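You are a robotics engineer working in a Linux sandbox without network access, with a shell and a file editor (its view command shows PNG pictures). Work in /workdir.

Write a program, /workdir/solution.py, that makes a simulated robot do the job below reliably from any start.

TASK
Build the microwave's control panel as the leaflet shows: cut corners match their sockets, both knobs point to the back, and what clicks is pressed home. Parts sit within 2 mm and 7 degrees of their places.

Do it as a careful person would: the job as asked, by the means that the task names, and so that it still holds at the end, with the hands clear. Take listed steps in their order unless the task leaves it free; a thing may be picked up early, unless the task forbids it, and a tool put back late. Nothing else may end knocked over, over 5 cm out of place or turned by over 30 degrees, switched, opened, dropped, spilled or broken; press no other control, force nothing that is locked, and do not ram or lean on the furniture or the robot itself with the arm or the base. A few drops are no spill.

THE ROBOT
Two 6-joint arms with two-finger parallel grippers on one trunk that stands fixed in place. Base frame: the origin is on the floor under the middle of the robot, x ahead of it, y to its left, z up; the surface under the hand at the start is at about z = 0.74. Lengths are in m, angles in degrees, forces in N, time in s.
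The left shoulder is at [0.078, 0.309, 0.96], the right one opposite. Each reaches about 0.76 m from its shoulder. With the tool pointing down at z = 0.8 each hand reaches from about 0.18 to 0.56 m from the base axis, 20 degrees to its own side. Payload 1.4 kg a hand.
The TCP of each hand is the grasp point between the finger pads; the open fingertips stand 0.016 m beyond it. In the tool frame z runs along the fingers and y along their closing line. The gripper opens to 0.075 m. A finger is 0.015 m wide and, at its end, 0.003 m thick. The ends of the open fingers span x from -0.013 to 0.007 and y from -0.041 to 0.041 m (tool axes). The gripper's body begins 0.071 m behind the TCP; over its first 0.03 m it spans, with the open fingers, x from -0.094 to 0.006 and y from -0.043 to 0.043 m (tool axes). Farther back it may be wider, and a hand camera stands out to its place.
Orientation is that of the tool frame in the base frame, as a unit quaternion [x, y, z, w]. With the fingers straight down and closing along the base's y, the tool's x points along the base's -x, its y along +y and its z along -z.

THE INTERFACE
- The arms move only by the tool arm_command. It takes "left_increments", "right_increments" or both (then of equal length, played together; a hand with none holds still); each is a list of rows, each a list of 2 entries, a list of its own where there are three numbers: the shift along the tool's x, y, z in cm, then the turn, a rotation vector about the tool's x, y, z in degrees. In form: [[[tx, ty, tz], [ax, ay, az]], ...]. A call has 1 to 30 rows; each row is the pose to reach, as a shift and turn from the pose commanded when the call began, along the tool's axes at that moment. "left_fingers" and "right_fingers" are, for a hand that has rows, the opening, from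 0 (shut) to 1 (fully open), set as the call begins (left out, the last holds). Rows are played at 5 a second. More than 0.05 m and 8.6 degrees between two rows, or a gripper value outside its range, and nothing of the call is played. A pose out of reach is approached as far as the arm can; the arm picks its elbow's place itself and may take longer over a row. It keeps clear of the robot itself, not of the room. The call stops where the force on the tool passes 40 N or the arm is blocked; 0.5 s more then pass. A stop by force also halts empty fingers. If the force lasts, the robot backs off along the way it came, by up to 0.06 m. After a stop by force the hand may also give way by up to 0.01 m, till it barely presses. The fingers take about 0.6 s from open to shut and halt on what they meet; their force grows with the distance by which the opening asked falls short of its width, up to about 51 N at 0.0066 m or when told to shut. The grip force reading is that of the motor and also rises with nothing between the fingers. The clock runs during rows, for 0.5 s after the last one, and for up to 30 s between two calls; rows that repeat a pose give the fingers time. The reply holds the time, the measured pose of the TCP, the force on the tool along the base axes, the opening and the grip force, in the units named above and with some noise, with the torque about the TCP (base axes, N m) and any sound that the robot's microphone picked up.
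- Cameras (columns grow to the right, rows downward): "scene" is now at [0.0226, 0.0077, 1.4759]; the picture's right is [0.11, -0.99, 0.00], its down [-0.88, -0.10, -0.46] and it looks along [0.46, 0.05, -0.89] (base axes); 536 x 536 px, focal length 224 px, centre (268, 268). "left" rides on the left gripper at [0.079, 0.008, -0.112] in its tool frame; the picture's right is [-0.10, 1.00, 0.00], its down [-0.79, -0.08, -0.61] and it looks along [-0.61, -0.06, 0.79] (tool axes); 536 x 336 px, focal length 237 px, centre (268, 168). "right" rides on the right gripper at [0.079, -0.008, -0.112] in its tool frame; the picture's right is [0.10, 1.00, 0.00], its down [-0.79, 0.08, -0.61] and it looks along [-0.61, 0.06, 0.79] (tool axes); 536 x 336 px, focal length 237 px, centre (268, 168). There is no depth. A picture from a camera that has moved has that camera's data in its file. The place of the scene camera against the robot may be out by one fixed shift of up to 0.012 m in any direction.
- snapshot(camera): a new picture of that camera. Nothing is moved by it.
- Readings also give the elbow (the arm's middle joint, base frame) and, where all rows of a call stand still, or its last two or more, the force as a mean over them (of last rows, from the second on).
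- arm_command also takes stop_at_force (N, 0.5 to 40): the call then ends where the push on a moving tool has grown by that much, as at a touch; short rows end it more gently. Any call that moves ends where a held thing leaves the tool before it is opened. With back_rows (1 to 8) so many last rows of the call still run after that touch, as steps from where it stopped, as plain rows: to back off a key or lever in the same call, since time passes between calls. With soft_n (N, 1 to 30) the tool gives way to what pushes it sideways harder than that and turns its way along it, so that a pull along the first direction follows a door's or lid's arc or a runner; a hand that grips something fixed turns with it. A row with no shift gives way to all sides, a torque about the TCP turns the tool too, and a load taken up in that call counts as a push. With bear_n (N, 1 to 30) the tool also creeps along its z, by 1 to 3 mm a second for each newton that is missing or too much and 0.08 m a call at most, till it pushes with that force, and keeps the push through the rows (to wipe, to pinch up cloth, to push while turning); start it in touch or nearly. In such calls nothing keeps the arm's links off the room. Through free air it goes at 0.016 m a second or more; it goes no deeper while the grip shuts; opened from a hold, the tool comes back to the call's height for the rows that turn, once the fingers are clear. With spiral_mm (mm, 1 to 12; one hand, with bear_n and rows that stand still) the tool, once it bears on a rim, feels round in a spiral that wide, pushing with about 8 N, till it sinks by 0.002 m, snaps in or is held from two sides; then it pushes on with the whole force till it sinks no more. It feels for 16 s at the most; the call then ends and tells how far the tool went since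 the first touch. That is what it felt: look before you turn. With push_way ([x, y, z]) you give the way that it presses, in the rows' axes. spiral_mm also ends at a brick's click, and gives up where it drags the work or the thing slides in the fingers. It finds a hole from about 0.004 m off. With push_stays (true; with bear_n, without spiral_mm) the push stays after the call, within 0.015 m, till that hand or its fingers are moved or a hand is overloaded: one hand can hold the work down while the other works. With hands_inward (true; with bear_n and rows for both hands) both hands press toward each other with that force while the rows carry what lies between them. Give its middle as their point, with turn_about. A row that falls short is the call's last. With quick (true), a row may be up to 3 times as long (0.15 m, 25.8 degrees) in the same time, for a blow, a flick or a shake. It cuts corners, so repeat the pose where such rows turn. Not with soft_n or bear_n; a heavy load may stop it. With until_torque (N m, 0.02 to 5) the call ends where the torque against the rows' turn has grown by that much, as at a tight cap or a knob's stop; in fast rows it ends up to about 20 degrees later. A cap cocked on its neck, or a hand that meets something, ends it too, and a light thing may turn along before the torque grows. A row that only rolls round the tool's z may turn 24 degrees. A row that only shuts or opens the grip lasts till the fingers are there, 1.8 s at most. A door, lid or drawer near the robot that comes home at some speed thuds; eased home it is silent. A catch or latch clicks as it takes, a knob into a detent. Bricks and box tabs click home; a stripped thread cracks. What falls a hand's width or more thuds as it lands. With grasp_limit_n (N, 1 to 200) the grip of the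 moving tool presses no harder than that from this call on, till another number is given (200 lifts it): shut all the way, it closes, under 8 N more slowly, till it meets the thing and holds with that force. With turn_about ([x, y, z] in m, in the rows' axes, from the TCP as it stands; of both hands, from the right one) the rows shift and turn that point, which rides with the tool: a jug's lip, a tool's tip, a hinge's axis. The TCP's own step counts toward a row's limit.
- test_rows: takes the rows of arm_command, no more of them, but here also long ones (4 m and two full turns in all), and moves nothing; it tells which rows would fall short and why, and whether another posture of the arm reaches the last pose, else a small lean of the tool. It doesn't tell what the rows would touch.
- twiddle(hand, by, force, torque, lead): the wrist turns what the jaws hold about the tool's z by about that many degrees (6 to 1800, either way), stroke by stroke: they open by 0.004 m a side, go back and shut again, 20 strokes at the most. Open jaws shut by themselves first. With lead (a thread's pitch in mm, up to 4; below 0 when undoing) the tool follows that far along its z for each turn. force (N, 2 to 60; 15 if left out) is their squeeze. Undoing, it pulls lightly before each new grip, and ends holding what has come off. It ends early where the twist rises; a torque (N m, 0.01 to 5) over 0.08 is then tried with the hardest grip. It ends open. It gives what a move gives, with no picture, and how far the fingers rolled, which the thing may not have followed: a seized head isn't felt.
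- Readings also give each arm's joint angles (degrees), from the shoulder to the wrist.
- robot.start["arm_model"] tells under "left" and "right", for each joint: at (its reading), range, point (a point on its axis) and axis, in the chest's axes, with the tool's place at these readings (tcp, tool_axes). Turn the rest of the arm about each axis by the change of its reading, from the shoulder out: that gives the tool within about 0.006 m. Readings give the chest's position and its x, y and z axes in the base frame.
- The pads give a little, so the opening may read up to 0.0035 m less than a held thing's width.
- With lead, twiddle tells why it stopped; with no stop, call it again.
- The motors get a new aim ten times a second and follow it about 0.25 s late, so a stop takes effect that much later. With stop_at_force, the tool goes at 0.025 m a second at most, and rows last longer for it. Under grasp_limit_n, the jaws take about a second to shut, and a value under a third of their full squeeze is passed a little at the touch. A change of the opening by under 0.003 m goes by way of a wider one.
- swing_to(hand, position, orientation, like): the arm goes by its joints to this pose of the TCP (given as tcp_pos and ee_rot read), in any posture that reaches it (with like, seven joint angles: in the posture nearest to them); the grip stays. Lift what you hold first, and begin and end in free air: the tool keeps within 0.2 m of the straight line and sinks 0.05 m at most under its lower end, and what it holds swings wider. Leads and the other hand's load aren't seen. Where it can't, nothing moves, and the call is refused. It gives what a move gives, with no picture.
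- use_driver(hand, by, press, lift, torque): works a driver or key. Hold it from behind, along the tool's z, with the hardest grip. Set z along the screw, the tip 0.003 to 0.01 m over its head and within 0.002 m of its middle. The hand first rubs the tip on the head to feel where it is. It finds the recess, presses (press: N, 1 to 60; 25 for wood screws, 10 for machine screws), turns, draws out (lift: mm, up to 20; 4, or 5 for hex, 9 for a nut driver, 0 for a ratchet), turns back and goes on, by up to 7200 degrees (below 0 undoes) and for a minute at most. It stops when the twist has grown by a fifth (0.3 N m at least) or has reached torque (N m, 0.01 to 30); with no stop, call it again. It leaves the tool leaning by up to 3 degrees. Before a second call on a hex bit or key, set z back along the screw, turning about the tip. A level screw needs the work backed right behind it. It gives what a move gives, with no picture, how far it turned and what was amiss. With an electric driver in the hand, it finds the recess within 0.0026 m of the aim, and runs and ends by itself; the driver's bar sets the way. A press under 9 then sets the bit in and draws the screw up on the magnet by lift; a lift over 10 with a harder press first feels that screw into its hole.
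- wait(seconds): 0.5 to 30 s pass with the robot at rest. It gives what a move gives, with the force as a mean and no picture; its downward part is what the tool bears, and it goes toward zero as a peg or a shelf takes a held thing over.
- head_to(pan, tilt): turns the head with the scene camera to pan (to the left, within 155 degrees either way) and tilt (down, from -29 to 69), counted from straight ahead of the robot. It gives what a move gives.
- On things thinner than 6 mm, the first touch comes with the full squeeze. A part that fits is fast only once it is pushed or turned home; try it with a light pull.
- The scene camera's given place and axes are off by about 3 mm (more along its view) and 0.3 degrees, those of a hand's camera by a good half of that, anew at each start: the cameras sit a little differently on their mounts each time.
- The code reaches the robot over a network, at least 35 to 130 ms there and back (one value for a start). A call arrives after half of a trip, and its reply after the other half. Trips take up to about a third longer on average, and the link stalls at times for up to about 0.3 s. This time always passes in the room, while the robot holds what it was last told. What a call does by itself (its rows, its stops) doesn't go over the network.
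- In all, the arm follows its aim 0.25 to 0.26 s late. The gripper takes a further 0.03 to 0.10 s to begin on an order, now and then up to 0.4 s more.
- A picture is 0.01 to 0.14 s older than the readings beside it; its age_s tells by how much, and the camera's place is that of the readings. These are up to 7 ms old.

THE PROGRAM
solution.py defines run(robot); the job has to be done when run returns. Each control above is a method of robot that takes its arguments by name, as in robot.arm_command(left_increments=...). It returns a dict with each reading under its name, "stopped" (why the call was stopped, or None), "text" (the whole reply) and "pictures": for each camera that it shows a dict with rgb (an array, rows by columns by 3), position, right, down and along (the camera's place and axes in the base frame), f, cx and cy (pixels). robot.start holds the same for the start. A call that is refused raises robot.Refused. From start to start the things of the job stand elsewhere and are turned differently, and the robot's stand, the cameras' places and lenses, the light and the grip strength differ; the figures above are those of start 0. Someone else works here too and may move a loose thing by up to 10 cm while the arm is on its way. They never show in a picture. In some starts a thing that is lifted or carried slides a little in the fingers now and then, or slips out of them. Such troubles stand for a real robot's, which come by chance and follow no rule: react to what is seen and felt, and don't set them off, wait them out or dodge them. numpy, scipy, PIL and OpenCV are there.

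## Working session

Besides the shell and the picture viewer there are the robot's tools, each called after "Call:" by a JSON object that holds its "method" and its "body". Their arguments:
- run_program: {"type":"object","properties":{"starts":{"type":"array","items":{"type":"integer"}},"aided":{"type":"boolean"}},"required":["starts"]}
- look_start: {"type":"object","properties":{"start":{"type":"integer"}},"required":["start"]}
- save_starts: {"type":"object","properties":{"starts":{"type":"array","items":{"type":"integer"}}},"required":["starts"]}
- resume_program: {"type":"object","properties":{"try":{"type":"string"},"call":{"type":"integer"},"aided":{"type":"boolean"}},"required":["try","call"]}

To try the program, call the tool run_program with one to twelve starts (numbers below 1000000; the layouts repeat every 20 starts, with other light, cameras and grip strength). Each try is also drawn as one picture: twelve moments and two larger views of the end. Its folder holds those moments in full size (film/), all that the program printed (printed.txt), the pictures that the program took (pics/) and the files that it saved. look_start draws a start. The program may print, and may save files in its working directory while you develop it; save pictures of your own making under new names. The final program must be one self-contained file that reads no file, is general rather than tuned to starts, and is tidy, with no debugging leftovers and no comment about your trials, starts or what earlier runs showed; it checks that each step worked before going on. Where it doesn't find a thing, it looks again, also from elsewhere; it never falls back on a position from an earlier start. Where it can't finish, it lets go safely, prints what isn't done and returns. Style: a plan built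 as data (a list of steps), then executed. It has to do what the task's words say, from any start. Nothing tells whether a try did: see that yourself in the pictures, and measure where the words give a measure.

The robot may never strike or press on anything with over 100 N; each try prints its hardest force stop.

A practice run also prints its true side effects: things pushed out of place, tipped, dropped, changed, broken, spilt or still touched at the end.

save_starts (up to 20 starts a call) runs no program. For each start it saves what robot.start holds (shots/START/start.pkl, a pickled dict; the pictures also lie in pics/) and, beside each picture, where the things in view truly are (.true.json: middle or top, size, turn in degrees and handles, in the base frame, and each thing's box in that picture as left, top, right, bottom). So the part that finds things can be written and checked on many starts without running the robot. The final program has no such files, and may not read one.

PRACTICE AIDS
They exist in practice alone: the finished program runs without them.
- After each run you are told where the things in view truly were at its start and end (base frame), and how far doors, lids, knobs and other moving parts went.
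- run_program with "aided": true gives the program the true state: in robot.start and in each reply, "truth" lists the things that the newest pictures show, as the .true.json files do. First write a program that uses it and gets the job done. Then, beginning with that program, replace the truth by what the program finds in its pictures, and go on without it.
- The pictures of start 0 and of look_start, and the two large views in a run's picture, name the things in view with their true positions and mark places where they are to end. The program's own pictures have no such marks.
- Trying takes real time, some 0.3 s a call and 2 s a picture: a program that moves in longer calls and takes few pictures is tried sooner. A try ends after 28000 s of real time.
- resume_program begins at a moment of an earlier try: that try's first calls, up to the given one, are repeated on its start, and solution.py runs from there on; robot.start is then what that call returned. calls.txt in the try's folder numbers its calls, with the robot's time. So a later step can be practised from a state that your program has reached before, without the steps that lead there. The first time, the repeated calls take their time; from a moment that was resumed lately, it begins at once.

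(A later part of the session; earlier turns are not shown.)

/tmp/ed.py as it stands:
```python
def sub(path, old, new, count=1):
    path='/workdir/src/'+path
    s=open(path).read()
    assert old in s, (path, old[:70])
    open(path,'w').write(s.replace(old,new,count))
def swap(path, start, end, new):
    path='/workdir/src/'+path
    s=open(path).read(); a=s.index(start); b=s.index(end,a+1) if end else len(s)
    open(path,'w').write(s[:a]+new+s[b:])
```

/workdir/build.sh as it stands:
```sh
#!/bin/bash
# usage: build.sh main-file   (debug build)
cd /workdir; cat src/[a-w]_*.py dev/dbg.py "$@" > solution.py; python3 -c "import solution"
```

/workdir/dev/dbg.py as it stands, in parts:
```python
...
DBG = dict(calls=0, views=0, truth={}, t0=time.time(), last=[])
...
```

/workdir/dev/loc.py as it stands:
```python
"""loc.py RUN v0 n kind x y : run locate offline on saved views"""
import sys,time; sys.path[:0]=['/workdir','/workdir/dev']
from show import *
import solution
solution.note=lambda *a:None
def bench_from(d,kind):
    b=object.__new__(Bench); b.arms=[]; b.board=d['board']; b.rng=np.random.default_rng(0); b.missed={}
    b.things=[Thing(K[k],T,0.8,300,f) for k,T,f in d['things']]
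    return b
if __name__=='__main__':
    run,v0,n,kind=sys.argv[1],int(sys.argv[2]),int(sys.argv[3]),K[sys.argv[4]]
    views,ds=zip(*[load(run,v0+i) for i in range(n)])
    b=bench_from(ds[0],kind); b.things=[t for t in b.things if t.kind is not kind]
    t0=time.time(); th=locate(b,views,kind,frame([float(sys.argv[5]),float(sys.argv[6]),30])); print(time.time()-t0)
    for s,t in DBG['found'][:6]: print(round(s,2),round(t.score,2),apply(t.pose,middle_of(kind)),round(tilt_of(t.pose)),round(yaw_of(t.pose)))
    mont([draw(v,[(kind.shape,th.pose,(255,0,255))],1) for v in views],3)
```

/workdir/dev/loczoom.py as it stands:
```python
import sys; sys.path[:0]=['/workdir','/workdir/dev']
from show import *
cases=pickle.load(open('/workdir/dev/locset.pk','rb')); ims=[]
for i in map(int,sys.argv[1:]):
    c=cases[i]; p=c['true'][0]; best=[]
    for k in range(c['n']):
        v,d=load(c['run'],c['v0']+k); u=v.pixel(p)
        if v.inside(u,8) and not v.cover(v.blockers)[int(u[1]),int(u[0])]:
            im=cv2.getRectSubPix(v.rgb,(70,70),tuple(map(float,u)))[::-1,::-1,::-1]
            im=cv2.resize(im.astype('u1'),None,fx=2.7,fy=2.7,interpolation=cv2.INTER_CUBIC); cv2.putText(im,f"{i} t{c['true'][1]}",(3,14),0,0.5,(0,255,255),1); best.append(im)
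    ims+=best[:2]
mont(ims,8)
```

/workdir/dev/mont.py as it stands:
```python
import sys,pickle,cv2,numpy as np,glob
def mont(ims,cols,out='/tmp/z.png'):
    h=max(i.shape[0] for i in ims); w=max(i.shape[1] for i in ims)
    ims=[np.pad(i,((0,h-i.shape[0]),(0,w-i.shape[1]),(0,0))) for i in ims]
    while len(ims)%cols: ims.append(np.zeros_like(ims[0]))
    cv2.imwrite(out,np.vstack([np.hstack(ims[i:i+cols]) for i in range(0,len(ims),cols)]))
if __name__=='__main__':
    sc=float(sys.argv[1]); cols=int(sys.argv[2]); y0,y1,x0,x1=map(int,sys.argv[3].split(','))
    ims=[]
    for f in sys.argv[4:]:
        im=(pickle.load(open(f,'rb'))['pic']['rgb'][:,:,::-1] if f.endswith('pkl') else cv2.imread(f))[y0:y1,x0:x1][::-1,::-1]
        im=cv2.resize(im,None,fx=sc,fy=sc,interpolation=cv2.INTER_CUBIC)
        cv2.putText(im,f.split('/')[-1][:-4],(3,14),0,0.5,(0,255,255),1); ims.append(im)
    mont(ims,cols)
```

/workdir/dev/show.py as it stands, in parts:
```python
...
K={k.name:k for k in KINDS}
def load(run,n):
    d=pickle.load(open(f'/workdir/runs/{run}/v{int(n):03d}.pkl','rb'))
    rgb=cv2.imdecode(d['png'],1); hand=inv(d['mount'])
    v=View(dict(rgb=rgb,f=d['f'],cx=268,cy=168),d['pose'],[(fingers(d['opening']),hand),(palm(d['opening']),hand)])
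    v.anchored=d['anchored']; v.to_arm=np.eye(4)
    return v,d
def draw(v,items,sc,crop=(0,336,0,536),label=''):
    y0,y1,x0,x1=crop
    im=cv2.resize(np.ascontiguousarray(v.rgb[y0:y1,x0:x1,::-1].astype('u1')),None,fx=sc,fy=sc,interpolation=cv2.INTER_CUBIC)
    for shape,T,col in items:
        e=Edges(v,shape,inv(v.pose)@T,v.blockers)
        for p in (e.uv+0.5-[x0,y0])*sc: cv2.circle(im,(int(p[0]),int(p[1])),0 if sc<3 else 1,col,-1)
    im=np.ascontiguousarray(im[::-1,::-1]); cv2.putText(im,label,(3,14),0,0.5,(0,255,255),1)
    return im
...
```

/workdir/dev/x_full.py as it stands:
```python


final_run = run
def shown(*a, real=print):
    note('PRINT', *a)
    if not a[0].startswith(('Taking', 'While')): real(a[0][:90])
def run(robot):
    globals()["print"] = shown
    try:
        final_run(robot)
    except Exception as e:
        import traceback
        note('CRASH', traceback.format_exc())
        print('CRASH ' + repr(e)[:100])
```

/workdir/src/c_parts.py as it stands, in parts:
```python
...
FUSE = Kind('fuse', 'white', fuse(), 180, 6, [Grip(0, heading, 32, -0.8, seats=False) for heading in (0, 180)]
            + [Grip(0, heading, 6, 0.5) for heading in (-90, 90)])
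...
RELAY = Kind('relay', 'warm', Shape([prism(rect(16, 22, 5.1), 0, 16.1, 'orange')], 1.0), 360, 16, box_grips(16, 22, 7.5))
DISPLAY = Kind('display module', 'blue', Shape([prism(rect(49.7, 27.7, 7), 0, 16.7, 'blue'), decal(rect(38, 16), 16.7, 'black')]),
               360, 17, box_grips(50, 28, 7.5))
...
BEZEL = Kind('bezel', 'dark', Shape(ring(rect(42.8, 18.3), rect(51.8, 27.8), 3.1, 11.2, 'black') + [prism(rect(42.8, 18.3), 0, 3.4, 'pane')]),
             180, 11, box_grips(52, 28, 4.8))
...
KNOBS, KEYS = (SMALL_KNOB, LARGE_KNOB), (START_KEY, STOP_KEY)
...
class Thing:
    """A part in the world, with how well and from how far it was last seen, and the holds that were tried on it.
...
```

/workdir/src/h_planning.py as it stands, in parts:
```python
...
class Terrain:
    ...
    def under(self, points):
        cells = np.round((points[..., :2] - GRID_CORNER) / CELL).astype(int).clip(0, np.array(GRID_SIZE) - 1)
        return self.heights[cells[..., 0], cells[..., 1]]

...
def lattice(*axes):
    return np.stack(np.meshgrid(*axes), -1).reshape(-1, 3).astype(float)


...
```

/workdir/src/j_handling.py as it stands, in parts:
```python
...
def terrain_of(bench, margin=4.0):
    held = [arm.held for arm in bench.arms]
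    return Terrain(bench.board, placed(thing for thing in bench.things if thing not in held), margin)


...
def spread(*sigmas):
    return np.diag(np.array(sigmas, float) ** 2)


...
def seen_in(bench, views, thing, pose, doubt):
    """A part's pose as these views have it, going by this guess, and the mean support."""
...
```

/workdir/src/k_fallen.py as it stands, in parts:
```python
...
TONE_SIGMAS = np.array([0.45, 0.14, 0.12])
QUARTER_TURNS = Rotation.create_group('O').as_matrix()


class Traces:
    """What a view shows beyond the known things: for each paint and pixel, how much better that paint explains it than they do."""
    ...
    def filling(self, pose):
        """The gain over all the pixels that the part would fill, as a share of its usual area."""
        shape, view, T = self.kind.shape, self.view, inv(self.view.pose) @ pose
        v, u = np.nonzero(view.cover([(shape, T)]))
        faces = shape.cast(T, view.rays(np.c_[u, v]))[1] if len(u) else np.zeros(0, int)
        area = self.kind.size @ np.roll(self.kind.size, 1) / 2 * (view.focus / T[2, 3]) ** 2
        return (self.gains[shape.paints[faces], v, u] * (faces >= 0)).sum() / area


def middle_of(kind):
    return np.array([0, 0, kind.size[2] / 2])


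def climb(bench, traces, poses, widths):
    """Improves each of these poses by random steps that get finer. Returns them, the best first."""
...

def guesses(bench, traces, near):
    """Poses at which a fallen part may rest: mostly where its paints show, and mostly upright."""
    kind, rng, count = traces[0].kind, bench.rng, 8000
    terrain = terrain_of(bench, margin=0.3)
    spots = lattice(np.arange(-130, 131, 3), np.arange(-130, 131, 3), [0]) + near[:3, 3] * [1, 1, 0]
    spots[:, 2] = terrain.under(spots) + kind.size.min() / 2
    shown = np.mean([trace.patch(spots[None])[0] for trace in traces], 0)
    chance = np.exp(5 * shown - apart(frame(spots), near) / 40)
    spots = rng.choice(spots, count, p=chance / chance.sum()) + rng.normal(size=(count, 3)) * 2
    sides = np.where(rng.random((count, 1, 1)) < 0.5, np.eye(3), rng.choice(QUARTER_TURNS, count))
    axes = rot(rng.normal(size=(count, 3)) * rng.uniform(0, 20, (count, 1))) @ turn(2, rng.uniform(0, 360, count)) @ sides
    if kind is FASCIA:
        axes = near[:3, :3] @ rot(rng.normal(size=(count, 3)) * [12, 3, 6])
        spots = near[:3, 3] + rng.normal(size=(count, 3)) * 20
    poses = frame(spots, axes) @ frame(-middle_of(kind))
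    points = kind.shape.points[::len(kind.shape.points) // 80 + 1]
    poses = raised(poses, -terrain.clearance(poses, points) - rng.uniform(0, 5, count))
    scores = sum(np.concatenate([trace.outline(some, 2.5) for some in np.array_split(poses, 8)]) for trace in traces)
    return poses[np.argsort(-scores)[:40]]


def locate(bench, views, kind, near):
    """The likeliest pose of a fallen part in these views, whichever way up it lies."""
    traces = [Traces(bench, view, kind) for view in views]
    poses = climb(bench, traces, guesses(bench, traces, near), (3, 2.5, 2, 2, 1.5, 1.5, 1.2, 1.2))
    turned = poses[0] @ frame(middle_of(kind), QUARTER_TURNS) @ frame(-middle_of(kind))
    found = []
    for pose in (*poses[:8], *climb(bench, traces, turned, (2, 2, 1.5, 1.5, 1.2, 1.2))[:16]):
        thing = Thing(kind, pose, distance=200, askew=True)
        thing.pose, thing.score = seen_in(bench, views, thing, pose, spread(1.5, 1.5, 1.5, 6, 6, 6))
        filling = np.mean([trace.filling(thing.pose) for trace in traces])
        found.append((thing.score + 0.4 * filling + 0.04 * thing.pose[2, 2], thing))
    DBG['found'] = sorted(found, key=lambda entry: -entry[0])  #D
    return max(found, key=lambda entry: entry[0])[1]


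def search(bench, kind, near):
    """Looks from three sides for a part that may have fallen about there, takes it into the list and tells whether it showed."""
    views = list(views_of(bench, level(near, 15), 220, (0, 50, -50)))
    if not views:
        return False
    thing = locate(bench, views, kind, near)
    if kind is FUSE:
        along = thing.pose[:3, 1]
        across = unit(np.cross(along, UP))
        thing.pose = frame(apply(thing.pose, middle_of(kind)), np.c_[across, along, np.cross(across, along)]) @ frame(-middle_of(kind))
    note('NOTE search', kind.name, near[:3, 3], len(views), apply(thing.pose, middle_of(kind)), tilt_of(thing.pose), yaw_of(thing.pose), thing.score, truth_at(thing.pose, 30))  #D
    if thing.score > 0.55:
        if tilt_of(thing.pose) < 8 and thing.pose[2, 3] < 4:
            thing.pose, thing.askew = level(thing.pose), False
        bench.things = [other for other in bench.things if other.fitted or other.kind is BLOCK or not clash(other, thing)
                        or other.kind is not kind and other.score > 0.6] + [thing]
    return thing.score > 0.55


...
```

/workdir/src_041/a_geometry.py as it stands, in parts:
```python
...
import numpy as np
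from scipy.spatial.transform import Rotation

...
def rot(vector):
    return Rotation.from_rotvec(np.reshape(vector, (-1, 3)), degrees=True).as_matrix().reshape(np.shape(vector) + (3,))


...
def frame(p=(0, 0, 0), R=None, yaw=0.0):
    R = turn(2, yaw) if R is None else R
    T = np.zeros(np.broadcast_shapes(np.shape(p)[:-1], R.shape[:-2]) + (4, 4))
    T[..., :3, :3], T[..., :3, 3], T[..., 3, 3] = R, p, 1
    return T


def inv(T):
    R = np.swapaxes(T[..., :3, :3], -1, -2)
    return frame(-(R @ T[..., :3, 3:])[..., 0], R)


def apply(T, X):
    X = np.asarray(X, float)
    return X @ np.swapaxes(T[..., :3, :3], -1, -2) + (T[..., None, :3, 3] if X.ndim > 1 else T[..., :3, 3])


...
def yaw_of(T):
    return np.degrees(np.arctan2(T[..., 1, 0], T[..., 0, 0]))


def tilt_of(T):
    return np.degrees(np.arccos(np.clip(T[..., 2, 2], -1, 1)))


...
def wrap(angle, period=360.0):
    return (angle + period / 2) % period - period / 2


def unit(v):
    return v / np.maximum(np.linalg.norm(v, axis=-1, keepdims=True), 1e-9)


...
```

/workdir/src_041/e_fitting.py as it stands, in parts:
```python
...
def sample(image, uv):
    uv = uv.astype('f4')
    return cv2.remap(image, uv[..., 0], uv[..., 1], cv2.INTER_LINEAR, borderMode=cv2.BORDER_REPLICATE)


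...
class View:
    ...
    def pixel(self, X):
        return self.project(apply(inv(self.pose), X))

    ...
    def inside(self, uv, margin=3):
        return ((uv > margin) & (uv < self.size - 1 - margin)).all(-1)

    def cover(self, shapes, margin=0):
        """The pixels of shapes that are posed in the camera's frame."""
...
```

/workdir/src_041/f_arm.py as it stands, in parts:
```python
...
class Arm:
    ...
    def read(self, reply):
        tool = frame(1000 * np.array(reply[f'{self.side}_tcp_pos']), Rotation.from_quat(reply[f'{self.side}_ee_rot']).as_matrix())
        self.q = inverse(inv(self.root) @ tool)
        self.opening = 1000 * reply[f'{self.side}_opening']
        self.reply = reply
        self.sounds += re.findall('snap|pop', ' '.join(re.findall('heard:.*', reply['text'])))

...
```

```bash
cd /workdir && cat dev/show.py | head -40; cat > dev/loceval.py <<'EOF'
import sys,time; sys.path[:0]=['/workdir','/workdir/dev']
from loc import *
from multiprocessing import Pool
import os
cv2.setNumThreads(1)
cases=pickle.load(open('/workdir/dev/locset.pk','rb'))
def pick_cases():
    seen=set(); out=[]
    for i,c in enumerate(cases):
        if c['true'] is None: key=(c['run'],c['kind'],'none')
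        else: key=(c['run'],c['kind'],tuple(np.round(c['true'][0]/4)),round(c['true'][1]/10))
        if key in seen: continue
        seen.add(key); out.append(i)
    return out
def one(i):
    c=cases[i]; kind=K[c['kind']]
    views,ds=zip(*[load(c['run'],c['v0']+k) for k in range(c['n'])])
    b=bench_from(ds[0],kind); b.things=[t for t in b.things if t.kind is not kind or t.fitted]
    t0=time.time(); th=locate(b,views,kind,frame(c['near'])); dt=time.time()-t0
    mid=apply(th.pose,middle_of(kind)); top=DBG['found'][0][0]
    vis=0
    if c['true'] is not None:
        p=c['true'][0]
        for v in views:
            u=v.pixel(p); vis+=bool(v.inside(u,10) and not v.cover(v.blockers)[int(u[1]),int(u[0])])
        err=np.linalg.norm(mid-p); te=abs(tilt_of(th.pose)-c['true'][1]); ye=abs(wrap(yaw_of(th.pose)-c['true'][2],kind.period))
        if kind is FUSE: te=0
        ok=err<5 and te<20
    else: err=te=ye=np.nan; ok=False
    return i,c['kind'],vis,ok,err,c['true'][1] if c['true'] else np.nan,tilt_of(th.pose),ye,th.score,top,dt
if __name__=='__main__':
    idx=[int(a) for a in sys.argv[1:]] or pick_cases()
    with Pool(2) as p: res=p.map(one,idx,1)
    pickle.dump(res,open('/tmp/loceval.pk','wb'))
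    good=[r for r in res if r[3]]
    print('n',len(res),'visible',sum(r[2]>=2 for r in res),'ok',len(good),'time',np.mean([r[-1] for r in res]).round(1))
    print('ok support',np.percentile([r[8] for r in good],[0,10,50]).round(2),'total',np.percentile([r[9] for r in good],[0,10,50]).round(2))
    for r in res:
        if not r[3] or sys.argv[1:]: print(r[0],r[1][-8:],'vis',r[2],'err %.0f tilt %.0f/%.0f yawerr %.0f sup %.2f tot %.2f'%r[4:10])
EOF
./build.sh dev/x_full.py; OMP_NUM_THREADS=1 OPENBLAS_NUM_THREADS=1 timeout 570 python3 dev/loceval.py
```

```text
"""show.py RUN scale crop v1 v2 ... : views with model overlays. crop = 'all' or 'tip' or y0,y1,x0,x1 ; suffix r on view = raw"""
import sys,pickle
sys.path[:0]=['/workdir','/workdir/dev']
from solution import *
from mont import mont
K={k.name:k for k in KINDS}
def load(run,n):
    d=pickle.load(open(f'/workdir/runs/{run}/v{int(n):03d}.pkl','rb'))
    rgb=cv2.imdecode(d['png'],1); hand=inv(d['mount'])
    v=View(dict(rgb=rgb,f=d['f'],cx=268,cy=168),d['pose'],[(fingers(d['opening']),hand),(palm(d['opening']),hand)])
    v.anchored=d['anchored']; v.to_arm=np.eye(4)
    return v,d
def draw(v,items,sc,crop=(0,336,0,536),label=''):
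    y0,y1,x0,x1=crop
    im=cv2.resize(np.ascontiguousarray(v.rgb[y0:y1,x0:x1,::-1].astype('u1')),None,fx=sc,fy=sc,interpolation=cv2.INTER_CUBIC)
    for shape,T,col in items:
        e=Edges(v,shape,inv(v.pose)@T,v.blockers)
        for p in (e.uv+0.5-[x0,y0])*sc: cv2.circle(im,(int(p[0]),int(p[1])),0 if sc<3 else 1,col,-1)
    im=np.ascontiguousarray(im[::-1,::-1]); cv2.putText(im,label,(3,14),0,0.5,(0,255,255),1)
    return im
if __name__=='__main__':
    run,sc,crop=sys.argv[1],float(sys.argv[2]),sys.argv[3]
    crop={'all':(0,336,0,536),'tip':(70,220,160,376),'wide':(40,260,100,436)}.get(crop) or tuple(map(int,crop.split(',')))
    ims=[]
    for n in sys.argv[4:]:
        v,d=load(run,n.rstrip('r'))
        items=[]
        if not n.endswith('r'):
            items=[(BOARD,d['board'],(255,255,0))]+[(K[k].shape,T,(255,0,255)) for k,T,f in d['things'] if not (d['held'] and d['held'][0]==k)]
            if d['held']: items.append((K[d['held'][0]].shape,v.pose@inv(d['mount'])@d['held'][1],(0,255,255)))
        ims.append(draw(v,items,sc,crop,n))
    mont(ims,max(1,min(len(ims),int(1600//ims[0].shape[1]))))
n 110 visible 98 ok 65 time 3.0
ok support [0.68 0.75 0.82] total [0.83 0.9  1.1 ]
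0 relay vis 3 err 3 tilt 150/28 yawerr 3 sup 0.80 tot 1.07
3 relay vis 1 err 182 tilt 0/7 yawerr 74 sup 0.70 tot 0.66
5 roswitch vis 2 err 115 tilt 0/31 yawerr 45 sup 0.72 tot 0.61
6  plunger vis 2 err 5 tilt 180/88 yawerr 1 sup 0.56 tot 0.83
20 all knob vis 3 err 98 tilt 90/72 yawerr 66 sup 0.57 tot 0.33
24 relay vis 3 err 1 tilt 161/23 yawerr 2 sup 0.68 tot 1.16
27 selector vis 2 err 124 tilt 90/46 yawerr 20 sup 0.60 tot 0.46
28 roswitch vis 0 err nan tilt nan/26 yawerr nan sup 0.71 tot 0.54
30 p keycap vis 3 err 3 tilt 180/15 yawerr 4 sup 0.67 tot 0.86
34 p keycap vis 0 err nan tilt nan/180 yawerr nan sup 0.84 tot 0.94
39 relay vis 3 err 5 tilt 90/5 yawerr 85 sup 0.72 tot 1.06
40 relay vis 3 err 4 tilt 90/27 yawerr 97 sup 0.69 tot 1.09
42 relay vis 3 err 5 tilt 0/12 yawerr 5 sup 0.64 tot 0.86
80 fuse vis 3 err 103 tilt 140/21 yawerr 58 sup 0.62 tot 0.82
81 buzzer vis 0 err nan tilt nan/36 yawerr nan sup 0.71 tot 0.75
82 buzzer vis 2 err 5 tilt 90/61 yawerr 0 sup 0.72 tot 0.95
84 y module vis 0 err 199 tilt 180/63 yawerr 77 sup 0.60 tot 0.50
90  plunger vis 1 err 136 tilt 90/59 yawerr 39 sup 0.66 tot 0.50
97 relay vis 3 err 7 tilt 90/93 yawerr 175 sup 0.70 tot 0.97
98 relay vis 3 err 5 tilt 90/92 yawerr 40 sup 0.76 tot 1.07
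99 relay vis 3 err 4 tilt 90/29 yawerr 96 sup 0.66 tot 1.07
101 y module vis 1 err 102 tilt 180/93 yawerr 79 sup 0.52 tot 0.40
104 y module vis 3 err 8 tilt 90/90 yawerr 2 sup 0.75 tot 1.11
105 y module vis 3 err 8 tilt 0/20 yawerr 3 sup 0.55 tot 0.95
106 selector vis 0 err nan tilt nan/50 yawerr nan sup 0.54 tot 0.46
107 roswitch vis 2 err 111 tilt 90/82 yawerr 74 sup 0.78 tot 0.71
109 t keycap vis 3 err 5 tilt 96/100 yawerr 11 sup 0.78 tot 0.88
110 t keycap vis 3 err 5 tilt 96/118 yawerr 88 sup 0.67 tot 0.85
113 t keycap vis 3 err 8 tilt 96/101 yawerr 6 sup 0.75 tot 0.96
116 t keycap vis 3 err 9 tilt 96/99 yawerr 5 sup 0.73 tot 0.94
119 p keycap vis 3 err 6 tilt 96/96 yawerr 11 sup 0.83 tot 1.06
122 p keycap vis 3 err 7 tilt 96/97 yawerr 20 sup 0.84 tot 0.97
124 p keycap vis 3 err 6 tilt 96/99 yawerr 15 sup 0.82 tot 0.97
125 bezel vis 2 err 9 tilt 0/2 yawerr 3 sup 0.81 tot 1.18
132 t keycap vis 1 err 6 tilt 180/26 yawerr 1 sup 0.80 tot 0.88
134 t keycap vis 0 err nan tilt nan/14 yawerr nan sup 0.76 tot 0.94
142 t keycap vis 3 err 5 tilt 180/16 yawerr 3 sup 0.75 tot 0.93
158 t keycap vis 3 err 5 tilt 180/16 yawerr 2 sup 0.75 tot 0.93
164 t keycap vis 3 err 5 tilt 180/14 yawerr 1 sup 0.75 tot 0.93
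179 buzzer vis 3 err 2 tilt 0/104 yawerr 4 sup 0.61 tot 0.99
181 selector vis 3 err 13 tilt 10/170 yawerr 170 sup 0.53 tot 0.61
184 roswitch vis 3 err 58 tilt 0/43 yawerr 73 sup 0.36 tot 0.79
186 t keycap vis 0 err nan tilt nan/39 yawerr nan sup 0.64 tot 0.54
187 p keycap vis 0 err nan tilt nan/40 yawerr nan sup 0.67 tot 0.57
189 rge knob vis 2 err 1 tilt 180/0 yawerr 166 sup 0.76 tot 1.03
```

```bash
cd /workdir && ls runs | awk -F_ '{print $1}' | uniq -c | tail -18 | tr '\n' ' '; echo; for r in runs/03[0-9]_* runs/04[01]_*; do n=$(cat $r/log.txt $r/printed.txt 2>/dev/null | grep -E "slipped out|left the" | grep -v TEXT | grep -v "^c.*PRINT" | sed -E 's/.*the ([a-z ]+) (slipped|left).*/\1/' | tr '\n' ','); [ -n "$n" ] && echo "$(basename $r) $n"; done
```

```text
      1 026       4 027       8 028       8 029      12 030       3 031      12 032       2 033      10 034       1 035       4 036       1 037       4 038       4 039      12 040       8 041       1 042       7 043 
034_start20 selector,
040_start110 held thing,held thing,
041_start115 held thing,
```

```bash
cd /workdir && cat src/f_arm.py
```

```text
# ---------------------------------------------------------------- the arms

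TABLE_HEIGHT = 740.0
FULL_OPENING, EMPTY = 75.0, 2.5
STIFFNESS = np.array([80.0, 80, 80, 10, 10, 10])
FRICTION = np.array([0.27, 0.9, 0.65, 0.4, 0.35, 0.36])
BACKLASH = np.array([0.13, 0.05, 0.0, 0.0, 0.08, 0.05])
JOINT_GRAIN = np.array([0.03, 0.06, 0.1, 0.12, 0.1, 0.25])
# An arm's errors: joint offsets, shift and tilt of its root, nudge of its camera, backlash.
ERROR_SIGMAS = np.r_[[3.0] * 6, 5, 5, 10, 0.2, 0.2, 0.3, 0.3, 0.8, 0.15, 0.15, 0.15, [0.05] * 6]
# The hand as balls (x, y, z and radius) and the trunk's front corner, as the robot keeps them apart.
HAND_BALLS = np.array([(75, 0, -126, 24)] + [(x, side * y, z, radius) for side in (-1, 1)
                                             for x, y, z, radius in ((-77, 42, -52, 25), (-10, 42, -52, 25), (-5, 39, 12, 13))], float)
TRUNK_CORNER = np.array([161.0, 430.0, TABLE_HEIGHT + 124])


class Trouble(Exception):
    """Something went other than planned; the step is taken up again from what can be seen."""


class Stopped(Trouble):
    """The robot ended a move by itself."""


class Shifted(Trouble):
    """The held part is not seen where the fingers took it."""


class Arm:
    """Moves one soft arm to world poses, allowing for its calibration errors and for the friction in its joints."""

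    def __init__(self, robot, side, sounds):
        self.robot, self.side, self.sounds = robot, side, sounds
        start = robot.start
        first, second = 1000 * (start['chest position'] + np.array(start['arm_model'][side]['point'][:2]) @ start['chest axes'])
        self.root = frame([first[0], first[1], second[2]])
        self.outward = np.sign(first[1])
        self.errors = np.zeros(len(ERROR_SIGMAS))
        self.friction, self.sag, self.way, self.load = FRICTION.copy(), np.zeros(6), np.zeros(6), np.zeros(6)
        self.sightings, self.held, self.in_hand, self.hand_doubt = [], None, None, None
        self.read(start)
        self.aim, self.adrift = self.q.copy(), False
        picture = start['pictures'][side]
        axes = Rotation.from_matrix(np.c_[picture['right'], picture['down'], picture['along']]).as_matrix()
        self.given_mount = inv(self.root @ forward(self.q)) @ frame(1000 * np.array(picture['position']), axes)

    def read(self, reply):
        tool = frame(1000 * np.array(reply[f'{self.side}_tcp_pos']), Rotation.from_quat(reply[f'{self.side}_ee_rot']).as_matrix())
        self.q = inverse(inv(self.root) @ tool)
        self.opening = 1000 * reply[f'{self.side}_opening']
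        self.reply = reply
        self.sounds += re.findall('snap|pop', ' '.join(re.findall('heard:.*', reply['text'])))

    def picture(self):
        """A picture from the hand's camera. Far out, the arm takes longer to come to rest."""
        if self.q[2] < 50:
            self.read(self.robot.wait(seconds=0.5))
            DBG['calls'] += 1  #D
        reply = self.robot.snapshot(camera=self.side)
        trace_truth(reply)  #D
        return reply['pictures'][self.side]

    def footing(self, errors):
        tilt = np.concatenate([errors[..., 6:11], np.zeros_like(errors[..., :1])], -1)
        return raised(self.root, -TABLE_HEIGHT) @ nudge(tilt)

    @staticmethod
    def true_joints(q, aim, errors):
        return q + errors[..., :6] - (BACKLASH + errors[..., 17:]) * np.tanh((aim - q) / 0.15)

    def camera_for(self, q, aim, errors):
        return self.footing(errors) @ forward(self.true_joints(q, aim, errors)) @ self.given_mount @ nudge(errors[..., 11:17])

    @property
    def joints(self):
        return self.true_joints(self.q, self.aim, self.errors)

    @property
    def mount(self):
        return self.given_mount @ nudge(self.errors[11:17])

    @property
    def pose(self):
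        return self.pose_at(self.joints)

    def pose_at(self, joints):
        return self.footing(self.errors) @ forward(joints)

    def joints_at(self, T):
        """The true joint angles for these poses. The elbow is kept bent, as the stretched arm cannot be steered."""
        return inverse(inv(self.footing(self.errors)) @ T, JOINT_LOW[2] + self.errors[2])

    def leeway(self, T):
        """How far the joints stay from their limits at these poses."""
        read = inverse(inv(self.footing(self.errors)) @ T) - self.errors[:6]
        return np.minimum(read - JOINT_LOW, JOINT_HIGH - read).min(-1)

    def room(self, joints):
        """How far the hand stays from the trunk and from the arm's own pillar, going by the readings."""
        P = apply(self.root @ forward(joints - self.errors[:6]), HAND_BALLS[:, :3])
        slab = np.linalg.norm(np.maximum(np.where([False, True, False], np.abs(P), P) - TRUNK_CORNER, 0), axis=-1)
        pillar = np.maximum(np.linalg.norm(P[..., :2] - self.root[:2, 3], axis=-1) - 60, P[..., 2] - self.root[2, 3] - 30)
        return (np.minimum(slab, pillar) - HAND_BALLS[:, 3]).min(-1)

    def play(self, aims, opening=None, **options):
        """Sends joint aims as rows, with more between those that lie far apart, and notes what is heard meanwhile."""
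        if opening is not None:
            options[f'{self.side}_fingers'] = float(np.clip(opening / FULL_OPENING, 0, 1))
        aims = np.vstack([self.aim, aims])
        steps = gap(forward(aims[:-1]), forward(aims[1:]))
        counts = np.maximum(np.linalg.norm(steps[:, :3], axis=1) // 44, np.linalg.norm(steps[:, 3:], axis=1) // 7.5) + 1
        aims = between(aims, np.r_[0, np.cumsum(counts)], np.arange(1, counts.sum() + 1))
        for rows in np.array_split(aims, -(-len(aims) // 30)):
            try:
                reply = self.robot.arm_command(**{f'{self.side}_increments': as_rows(gap(forward(self.aim), forward(rows)))}, **options)
            except self.robot.Refused as refusal:
                raise Trouble(f'a move of the {self.side} arm was refused: {refusal}') from None
            self.read(reply)
            self.aim = rows[-1]
            trace_call(self, reply)  #D
            self.adrift |= bool(reply['stopped']) or 'out of reach' in reply['text']
            if reply['stopped']:
                self.aim, self.way, self.load = self.q.copy(), np.zeros(6), np.zeros(6)
                raise Stopped(f"the {self.side} arm was stopped: {reply['stopped']}")
            if any(float(length) > 0.0025 for length in re.findall(r'short by ([\d.]+) m', reply['text'])):
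                raise Trouble(f'the {self.side} arm fell short')

    def realign(self):
        """Makes sure, in free air, that the robot's commanded pose is the aim on record."""
        if not self.adrift:
            return
        T = self.root @ forward(self.q)
        with suppress(self.robot.Refused):
            reply = self.robot.swing_to(hand=self.side, position=(T[:3, 3] / 1000).tolist(), like=list(self.reply[f'{self.side}_joint angles']),
                                        orientation=Rotation.from_matrix(T[:3, :3]).as_quat().tolist())
            self.aim, self.way, self.load, self.adrift = self.q.copy(), np.zeros(6), np.zeros(6), False
            self.read(reply)
            trace_call(self, self.reply)  #D
            note('NOTE realigned', self.aim - self.q)  #D

    def relax(self):
        """Takes all push off the hand where it stands."""
        aim, self.way, self.load = self.q + self.sag, np.zeros(6), np.zeros(6)
        self.play(np.linspace(self.aim, aim, 4)[1:])

    @staticmethod
    def pushing(joints, force, at):
        """The joints are springs, so aiming them off by the torque that a force at the tool's point needs gives it without tilting the hand."""
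        J = jacobian(joints)
        torque = J[:3].T @ force + np.radians(J[3:].T @ np.cross(forward(joints)[:3, :3] @ at, force))
        return np.degrees(np.degrees(torque) / 1000 / STIFFNESS)

    def aims_along(self, path):
        """The aims for true joint angles: each joint is aimed past its goal by what friction holds back. Also tells which joints move."""
        before = self.joints
        aims, aim, turned_at = [], self.aim - self.load, before
        for joints in path:
            moving = np.abs(joints - turned_at) > JOINT_GRAIN
            self.way = np.where(moving, np.sign(joints - turned_at), self.way)
            turned_at = np.where(moving, joints, turned_at)
            bearing = 0 if self.held is None else self.pushing(joints, self.held.kind.weight * UP, self.in_hand[:3, 3])
            aim = np.where(turned_at != before, joints - self.errors[:6] + self.sag + bearing + self.way * self.friction, aim)
            aims.append(aim)
        return np.array(aims), turned_at != before

    def follow(self, path, opening=None, pace=1.0, learn=True):
        """Goes along true joint angles, easing in and out, and learns from where the joints come to rest."""
        path = np.vstack([self.joints, path])
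        poses = forward(path)
        steps = gap(poses[:-1], poses[1:])
        effort = np.max([np.linalg.norm(steps[:, :3], axis=1) / 36, np.linalg.norm(steps[:, 3:], axis=1) / 5.5,
                         np.abs(np.diff(path, axis=0)).max(1) / 9], axis=0) / pace
        marks = np.r_[0, np.cumsum(effort + 1e-9)]
        count = 1
        while (strides := np.minimum(1, np.minimum(0.4 * np.arange(1, count + 1), 0.06 * 2.5 ** np.arange(count)[::-1]))).sum() < marks[-1]:
            count += 1
        aims, moved = self.aims_along(between(path, marks, np.cumsum(strides) / strides.sum() * marks[-1]))
        before = (self.q, self.aim, self.sag, self.friction, path[0])  #D
        self.load = np.zeros(6)
        self.play(aims, opening)
        trace_move(self, before, aims, path, moved, learn)  #D
        if learn:
            miss = np.where(moved, path[-1] - self.joints, 0).clip(-0.6, 0.6)
            self.friction = (self.friction + 0.06 * self.way * miss).clip(0.4 * FRICTION, 2 * FRICTION)
            self.sag = (self.sag + 0.3 * miss).clip(-3, 3)

    def work(self, strokes, at):
        """Goes through strokes of (rows, tool pose, force), pushing with that world force at the tool's point `at`."""
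        keys = [np.r_[self.joints, self.load]] + [np.r_[self.joints_at(T), self.pushing(self.joints_at(T), force, at)] for _, T, force in strokes]
        marks = np.cumsum([0] + [rows for rows, _, _ in strokes])
        path, loads = np.hsplit(between(np.array(keys), marks, np.arange(1, marks[-1] + 1)), 2)
        aims, self.load = self.aims_along(path)[0] + loads, loads[-1]
        self.play(aims)

    def glide(self, T, opening=None, pace=0.6, learn=True):
        """Goes straight to a pose."""
        if self.leeway(T) < -4:
            raise Trouble(f'the {self.side} arm does not reach there')
        way = gap(self.pose, T)
        count = int(np.linalg.norm(way) / 10) + 1
        path = self.joints_at(self.pose @ nudge(np.outer(np.arange(1, count + 1) / count, way)))
        self.follow(path, opening, pace, learn)

    def settle(self, T, sideways, upward):
        for _ in range(5):
            miss = self.pose[:3, 3] - T[:3, 3]
            note('  settle', miss)  #D
            if np.hypot(*miss[:2]) < sideways and abs(miss[2]) < upward:
                break
            self.glide(T, pace=0.2)

    def grip(self, opening, **options):
        self.play([self.aim] * 4, opening, **options)

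    def allows(self, path):
        """Whether the robot would go along these joint angles without meeting itself."""
        steps = gap(forward(self.aim), forward(path - self.errors[:6]))
        try:
            text = self.robot.test_rows(**{f'{self.side}_increments': as_rows(steps)})['text']
        except self.robot.Refused:
            return False
        DBG['calls'] += 1  #D
        if 'short' in text: note('  test', text)  #D
        return 'short' not in text


def between(points, marks, times):
    return np.stack([np.interp(times, marks, column) for column in points.T], -1)


def as_rows(steps):
    """Rows for the robot; a turn that passes 180 degrees is carried on, not folded back."""
    for before, step in zip(steps, steps[1:]):
        if np.linalg.norm(step[3:] - before[3:]) > 200:
            step[3:] -= 360 * unit(step[3:])
    return [[(step[:3] / 10).tolist(), step[3:].tolist()] for step in steps]


def calibrate(arms, board, board_sigmas, rounds):
    """Fits both arms' errors and the board's place to the sightings of the board. Returns the place and the covariance."""
    count = len(ERROR_SIGMAS)
    x = np.concatenate([arm.errors for arm in arms] + [np.zeros(3)])
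    prior = knowledge(*ERROR_SIGMAS, *ERROR_SIGMAS, *board_sigmas)
    for _ in range(rounds):
        normal, slope = prior.copy(), -prior @ x
        for i, arm in enumerate(arms):
            if not arm.sightings:
                continue
            q, aim, camera, whitener = (np.array(column) for column in zip(*arm.sightings))
            columns = np.r_[i * count + np.arange(count), 2 * count + np.arange(3)]
            trials = (x[columns] + np.vstack([np.zeros(len(columns)), 1e-3 * np.eye(len(columns))]))[:, None]
            place = board @ frame(trials[..., -3:] * [1, 1, 0], yaw=trials[..., -1])
            miss = (whitener @ gap(place @ camera, arm.camera_for(q, aim, trials[..., :count]))[..., None])[..., 0]
            size = np.linalg.norm(miss[0], axis=1, keepdims=True)
            miss /= np.sqrt(1 + (size / max(4, 2 * np.median(size))) ** 2)
            J = (miss[1:] - miss[0]).reshape(len(columns), -1) / 1e-3
            normal[np.ix_(columns, columns)] += J @ J.T
            slope[columns] -= J @ miss[0].ravel()
        x = x + np.linalg.solve(normal, slope)
    for i, arm in enumerate(arms):
        arm.errors = x[i * count:(i + 1) * count]
    return board @ frame([x[-3], x[-2], 0], yaw=x[-1]), np.linalg.inv(normal)
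```

```bash
cd /workdir && python3 dev/loczoom.py 0 24 30 142 189 39 40 99 6 82 105 125 181 179 20 184 107 80 27 5
```

```text
(no output)
```

View /tmp/z.png

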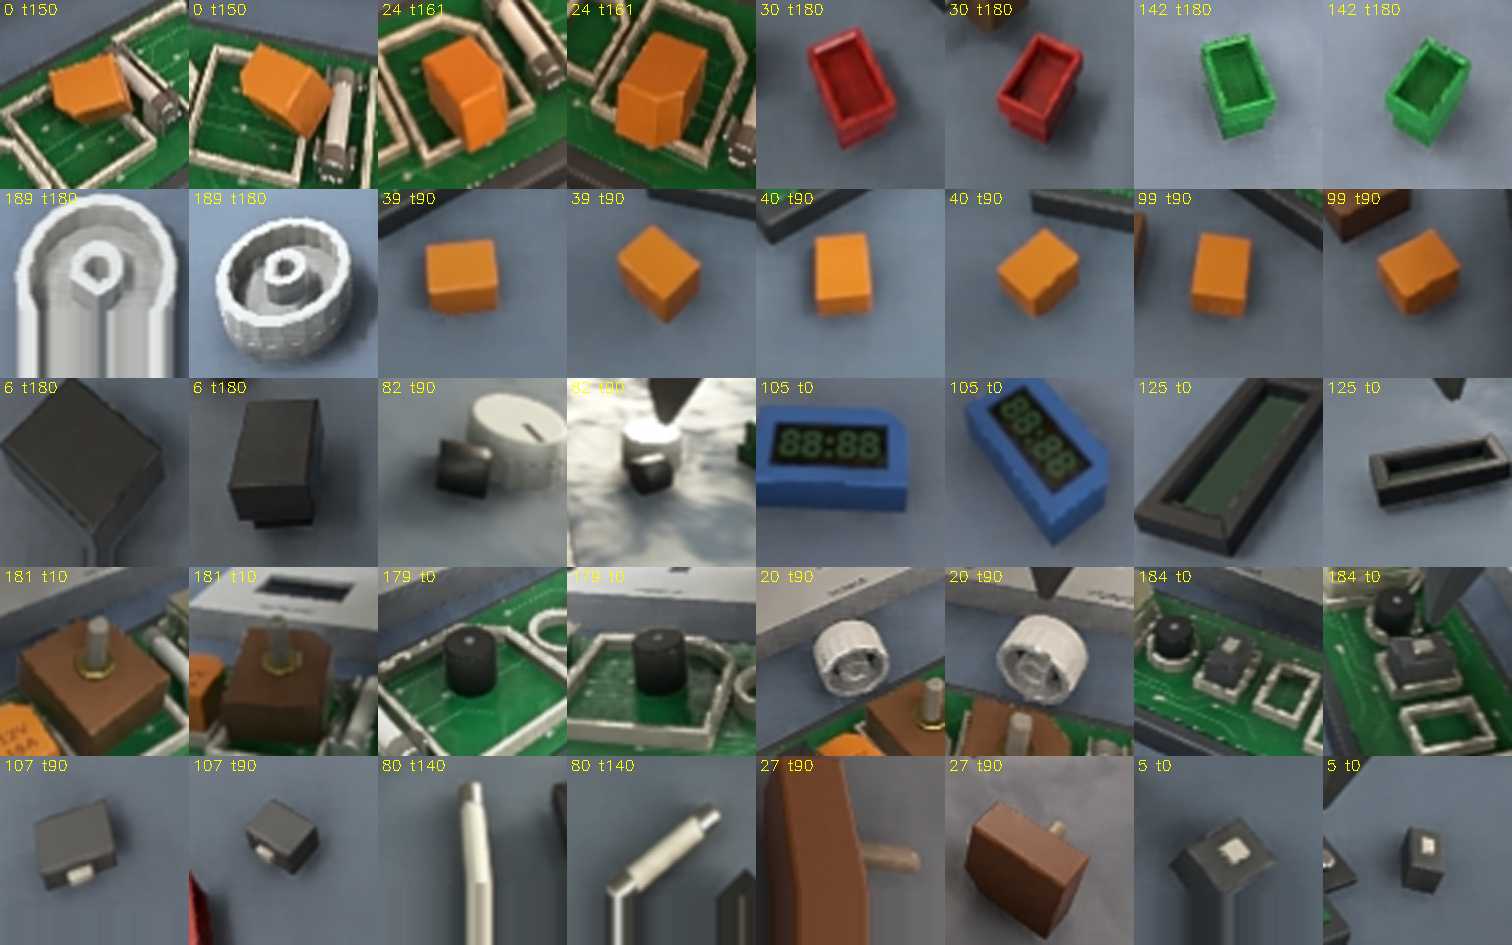

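```bash
cd /workdir && python3 - <<'EOF'
import pickle
r=pickle.load(open('/tmp/loceval.pk','rb'))
print([(x[0],x[1][-6:],x[5]) for x in r if x[3] and x[1] in('relay','start keycap','stop keycap','small knob','large knob','buzzer')])
EOF
```

```text
[(1, 'relay', 90), (2, 'relay', 0), (10, 'keycap', 96), (16, 'keycap', 96), (17, 'keycap', 96), (18, 'keycap', 96), (22, 'l knob', 90), (23, 'l knob', 0), (29, 'keycap', 18), (31, 'keycap', 180), (33, 'keycap', 180), (35, 'buzzer', 90), (36, 'buzzer', 90), (37, 'buzzer', 0), (38, 'relay', 90), (41, 'relay', 0), (50, 'keycap', 101), (51, 'keycap', 101), (52, 'keycap', 101), (53, 'keycap', 101), (54, 'keycap', 101), (55, 'keycap', 101), (91, 'buzzer', 90), (92, 'buzzer', 90), (93, 'buzzer', 180), (94, 'buzzer', 90), (95, 'buzzer', 0), (96, 'buzzer', 0), (100, 'relay', 0), (127, 'buzzer', 0), (128, 'relay', 90), (129, 'relay', 90), (130, 'relay', 0), (137, 'keycap', 180), (146, 'keycap', 180), (150, 'keycap', 180), (162, 'keycap', 180), (167, 'keycap', 180), (180, 'buzzer', 0)]
```

```bash
cd /workdir && python3 dev/loczoom.py 2 41 100 130 29 23 37 95 93 127 10 50
```

```text
(no output)
```

View /tmp/z.png

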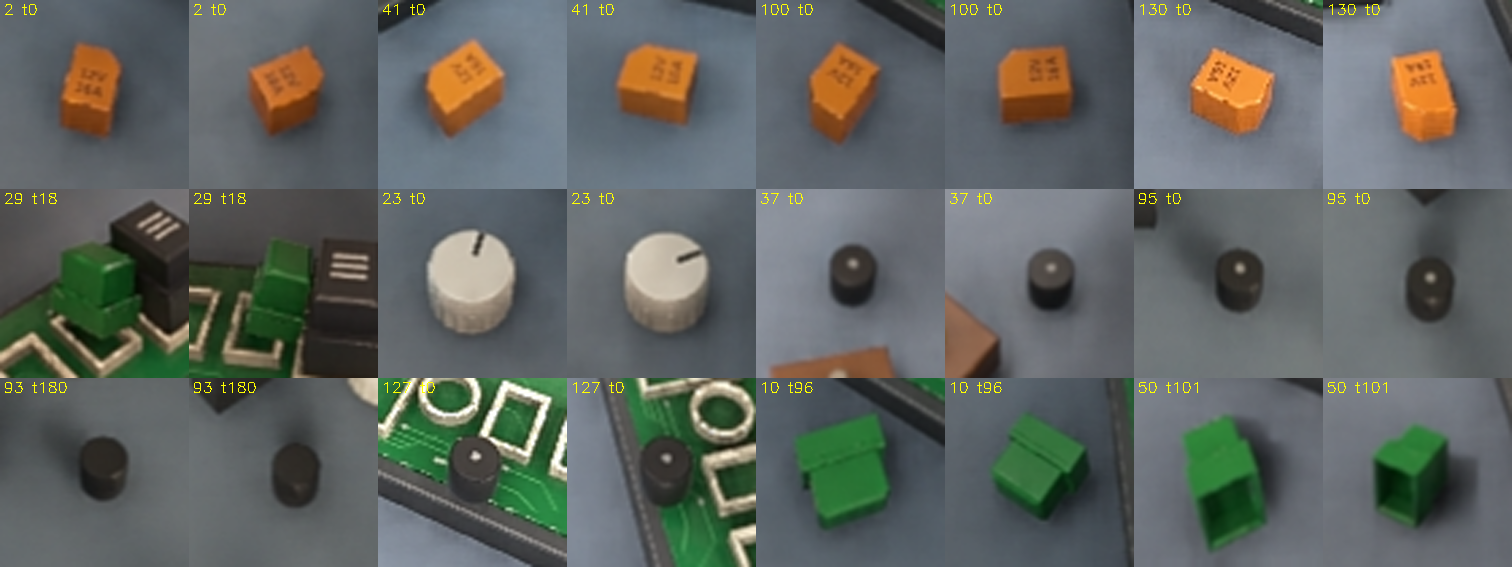

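```bash
cd /workdir && python3 - <<'EOF'
import sys; sys.path.insert(0,'/workdir/dev')
from ed import *
sub('a_geometry.py',"from scipy.spatial.transform import Rotation","from scipy.spatial import ConvexHull\nfrom scipy.spatial.transform import Rotation")
sub('k_fallen.py','''QUARTER_TURNS = Rotation.create_group('O').as_matrix()
''','''QUARTER_TURNS = Rotation.create_group('O').as_matrix()
# Which end face shows a pattern: the relay's top (1) is printed, and keycaps and knobs are hollow underneath (-1).
PATTERNED = {RELAY: 1} | dict.fromkeys(KEYS + KNOBS, -1)
''')
sub('k_fallen.py','''def middle_of(kind):''','''    def pattern(self, pose):
        """How well the end face that shows is patterned or plain as it should be, from -1 to 1."""
        kind = self.kind
        sight = unit(apply(inv(pose), self.view.pose[:3, 3]))[2]
        face = lattice(*np.outer(kind.size[:2], np.linspace(-0.27, 0.27, 12)), [kind.size[2] * (sight > 0)])
        light = sample(self.view.tone, self.view.pixel(apply(pose, face))[None])[..., 0]
        contrast = np.ptp(np.percentile(light, (15, 85)))
        DBG.setdefault('contrast', []).append((sight, contrast))  #D
        return np.tanh((contrast - 0.11) / 0.05) * np.clip(2 * sight, -1, 1) ** 3 * PATTERNED.get(kind, 0)


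def middle_of(kind):''')
sub('k_fallen.py','''        return (self.gains[shape.paints[faces], v, u] * (faces >= 0)).sum() / area


''','''        return (self.gains[shape.paints[faces], v, u] * (faces >= 0)).sum() / area

''')
swap('k_fallen.py','def locate(','def search(','''def wobble(kind, pose):
    """The turn, about the part's middle, that would bring it to rest on its nearest face."""
    normals = ConvexHull(kind.shape.corners).equations[:, :3]
    axis = np.cross(normals[(normals @ pose[2, :3]).argmin()], -pose[2, :3])
    return unit(axis) * np.degrees(np.arcsin(min(1, np.linalg.norm(axis))))


def locate(bench, views, kind, near, reach):
    """The likeliest pose of a fallen part within that reach, whichever way up it lies; its score tells how well it shows."""
    traces, about, terrain = [Traces(bench, view, kind) for view in views], frame(middle_of(kind)), terrain_of(bench, margin=1.0)
    poses = climb(bench, traces, guesses(bench, traces, near, reach), (3, 2.5, 2, 2, 1.5, 1.5, 1.2, 1.2))

    def in_the_open(pose):
        return np.ptp(terrain.under(apply(pose, kind.shape.points))) < 1

    def rested(pose):
        return pose @ about @ frame(R=rot(wobble(kind, pose))) @ inv(about)

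    turned = rested(poses[0]) @ about @ frame(R=QUARTER_TURNS) @ inv(about)
    others = poses[0] @ about @ frame(R=QUARTER_TURNS) @ inv(about)
    found = []
    for pose in (*poses[:8], *climb(bench, traces, others, (2, 2, 1.5, 1.5, 1.2, 1.2))[:16], *turned):
        thing = Thing(kind, pose, distance=200, askew=True)
        for _ in range(2):
            pose = rested(pose) if in_the_open(pose) else pose
            pose, support = seen_in(bench, views, thing, pose, spread(1.5, 1.5, 1.5, 5, 5, 5))
        filling, pattern = np.mean([(trace.filling(pose), trace.pattern(pose)) for trace in traces], 0)
        lean = np.linalg.norm(wobble(kind, pose)) * in_the_open(pose)
        thing.pose, thing.score = pose, support + 0.4 * filling + 0.1 * pattern + 0.04 * pose[2, 2] - 0.01 * lean
        found.append(thing)
        thing.feat = (support, filling, pattern, pose[2, 2], lean, len(found), DBG['contrast'][-len(views):])  #D
    DBG['found'] = sorted(found, key=lambda thing: -thing.score)  #D
    return max(found, key=lambda thing: thing.score)


''')
sub('k_fallen.py','def guesses(bench, traces, near):','def guesses(bench, traces, near, reach):')
sub('k_fallen.py','lattice(np.arange(-130, 131, 3), np.arange(-130, 131, 3), [0])','lattice(*2 * [np.arange(-reach, reach + 1, 3)], [0])')
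EOF
python3 - <<'EOF'
s=open('/workdir/dev/loceval.py').read()
s=s.replace("frame(c['near']));","frame(c['near']),130);").replace("top=DBG['found'][0][0]","top=th.score")
s=s.replace("ye,th.score,top,dt","ye,th.feat[0],top,[(t.pose,t.feat) for t in DBG['found']],dt").replace("ok=err<5 and","ok=err<(5 if kind not in KEYS+(DISPLAY,BEZEL) else 10) and")
open('/workdir/dev/loceval.py','w').write(s)
EOF
./build.sh dev/x_full.py; OMP_NUM_THREADS=1 OPENBLAS_NUM_THREADS=1 timeout 570 python3 dev/loceval.py | grep -v "vis [01]"
```

```text
n 110 visible 98 ok 89 time 4.4
ok support [0.65 0.75 0.83] total [0.78 0.92 1.07]
5 roswitch vis 2 err 116 tilt 0/35 yawerr 46 sup 0.71 tot 0.60
20 all knob vis 3 err 102 tilt 90/177 yawerr 172 sup 0.55 tot 0.31
27 selector vis 2 err 123 tilt 90/46 yawerr 20 sup 0.61 tot 0.47
80 fuse vis 3 err 103 tilt 140/21 yawerr 60 sup 0.63 tot 0.82
97 relay vis 3 err 6 tilt 90/92 yawerr 34 sup 0.84 tot 1.11
98 relay vis 3 err 5 tilt 90/91 yawerr 38 sup 0.78 tot 1.08
107 roswitch vis 2 err 111 tilt 90/82 yawerr 79 sup 0.79 tot 0.71
181 selector vis 3 err 13 tilt 10/170 yawerr 169 sup 0.53 tot 0.61
184 roswitch vis 3 err 59 tilt 0/50 yawerr 72 sup 0.34 tot 0.79
```

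```bash
cd /workdir && cat > dev/locview.py <<'EOF'
import sys; sys.path[:0]=['/workdir','/workdir/dev']
from loc import *
cases=pickle.load(open('/workdir/dev/locset.pk','rb')); res={r[0]:r for r in pickle.load(open('/tmp/loceval.pk','rb'))}
ims=[]
for i in map(int,sys.argv[1:]):
    c=cases[i]; kind=K[c['kind']]
    views,ds=zip(*[load(c['run'],c['v0']+k) for k in range(c['n'])])
    b=bench_from(ds[0],kind); b.things=[t for t in b.things if t.kind is not kind or t.fitted]
    T=res[i][-2][0][0]; v=views[0]
    tr=Traces(b,v,kind); g=cv2.cvtColor(np.clip(100+100*tr.image[...,3],0,255).astype('u1')[::-1,::-1],cv2.COLOR_GRAY2BGR)
    ims+=[draw(v,[(kind.shape,T,(255,0,255))]+[(t.kind.shape,t.pose,(0,255,255)) for t in b.things],1,label=str(i)),g]
    print(i,c['near'],c['true'][0],[np.round(f[:5],2) for _,f in res[i][-2][:2]])
mont(ims,2)
EOF
python3 dev/locview.py 181 184 20
```

```text
181 [567.99  17.21  51.3 ] [567.38  30.83  38.  ] [array([ 0.53,  0.29,  0.  , -0.98,  0.  ]), array([ 0.52,  0.29,  0.  , -0.95,  0.  ])]
184 [ 512.56 -105.36   34.67] [562.38 -88.17  24.  ] [array([0.34, 1.06, 0.  , 0.65, 0.  ]), array([0.32, 1.05, 0.  , 0.75, 0.  ])]
20 [513.01  62.36  76.79] [562.97  11.41  14.  ] [array([ 0.55, -0.75,  1.  , -1.  ,  0.  ]), array([ 0.55, -0.75,  1.  , -1.  ,  0.  ])]
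```

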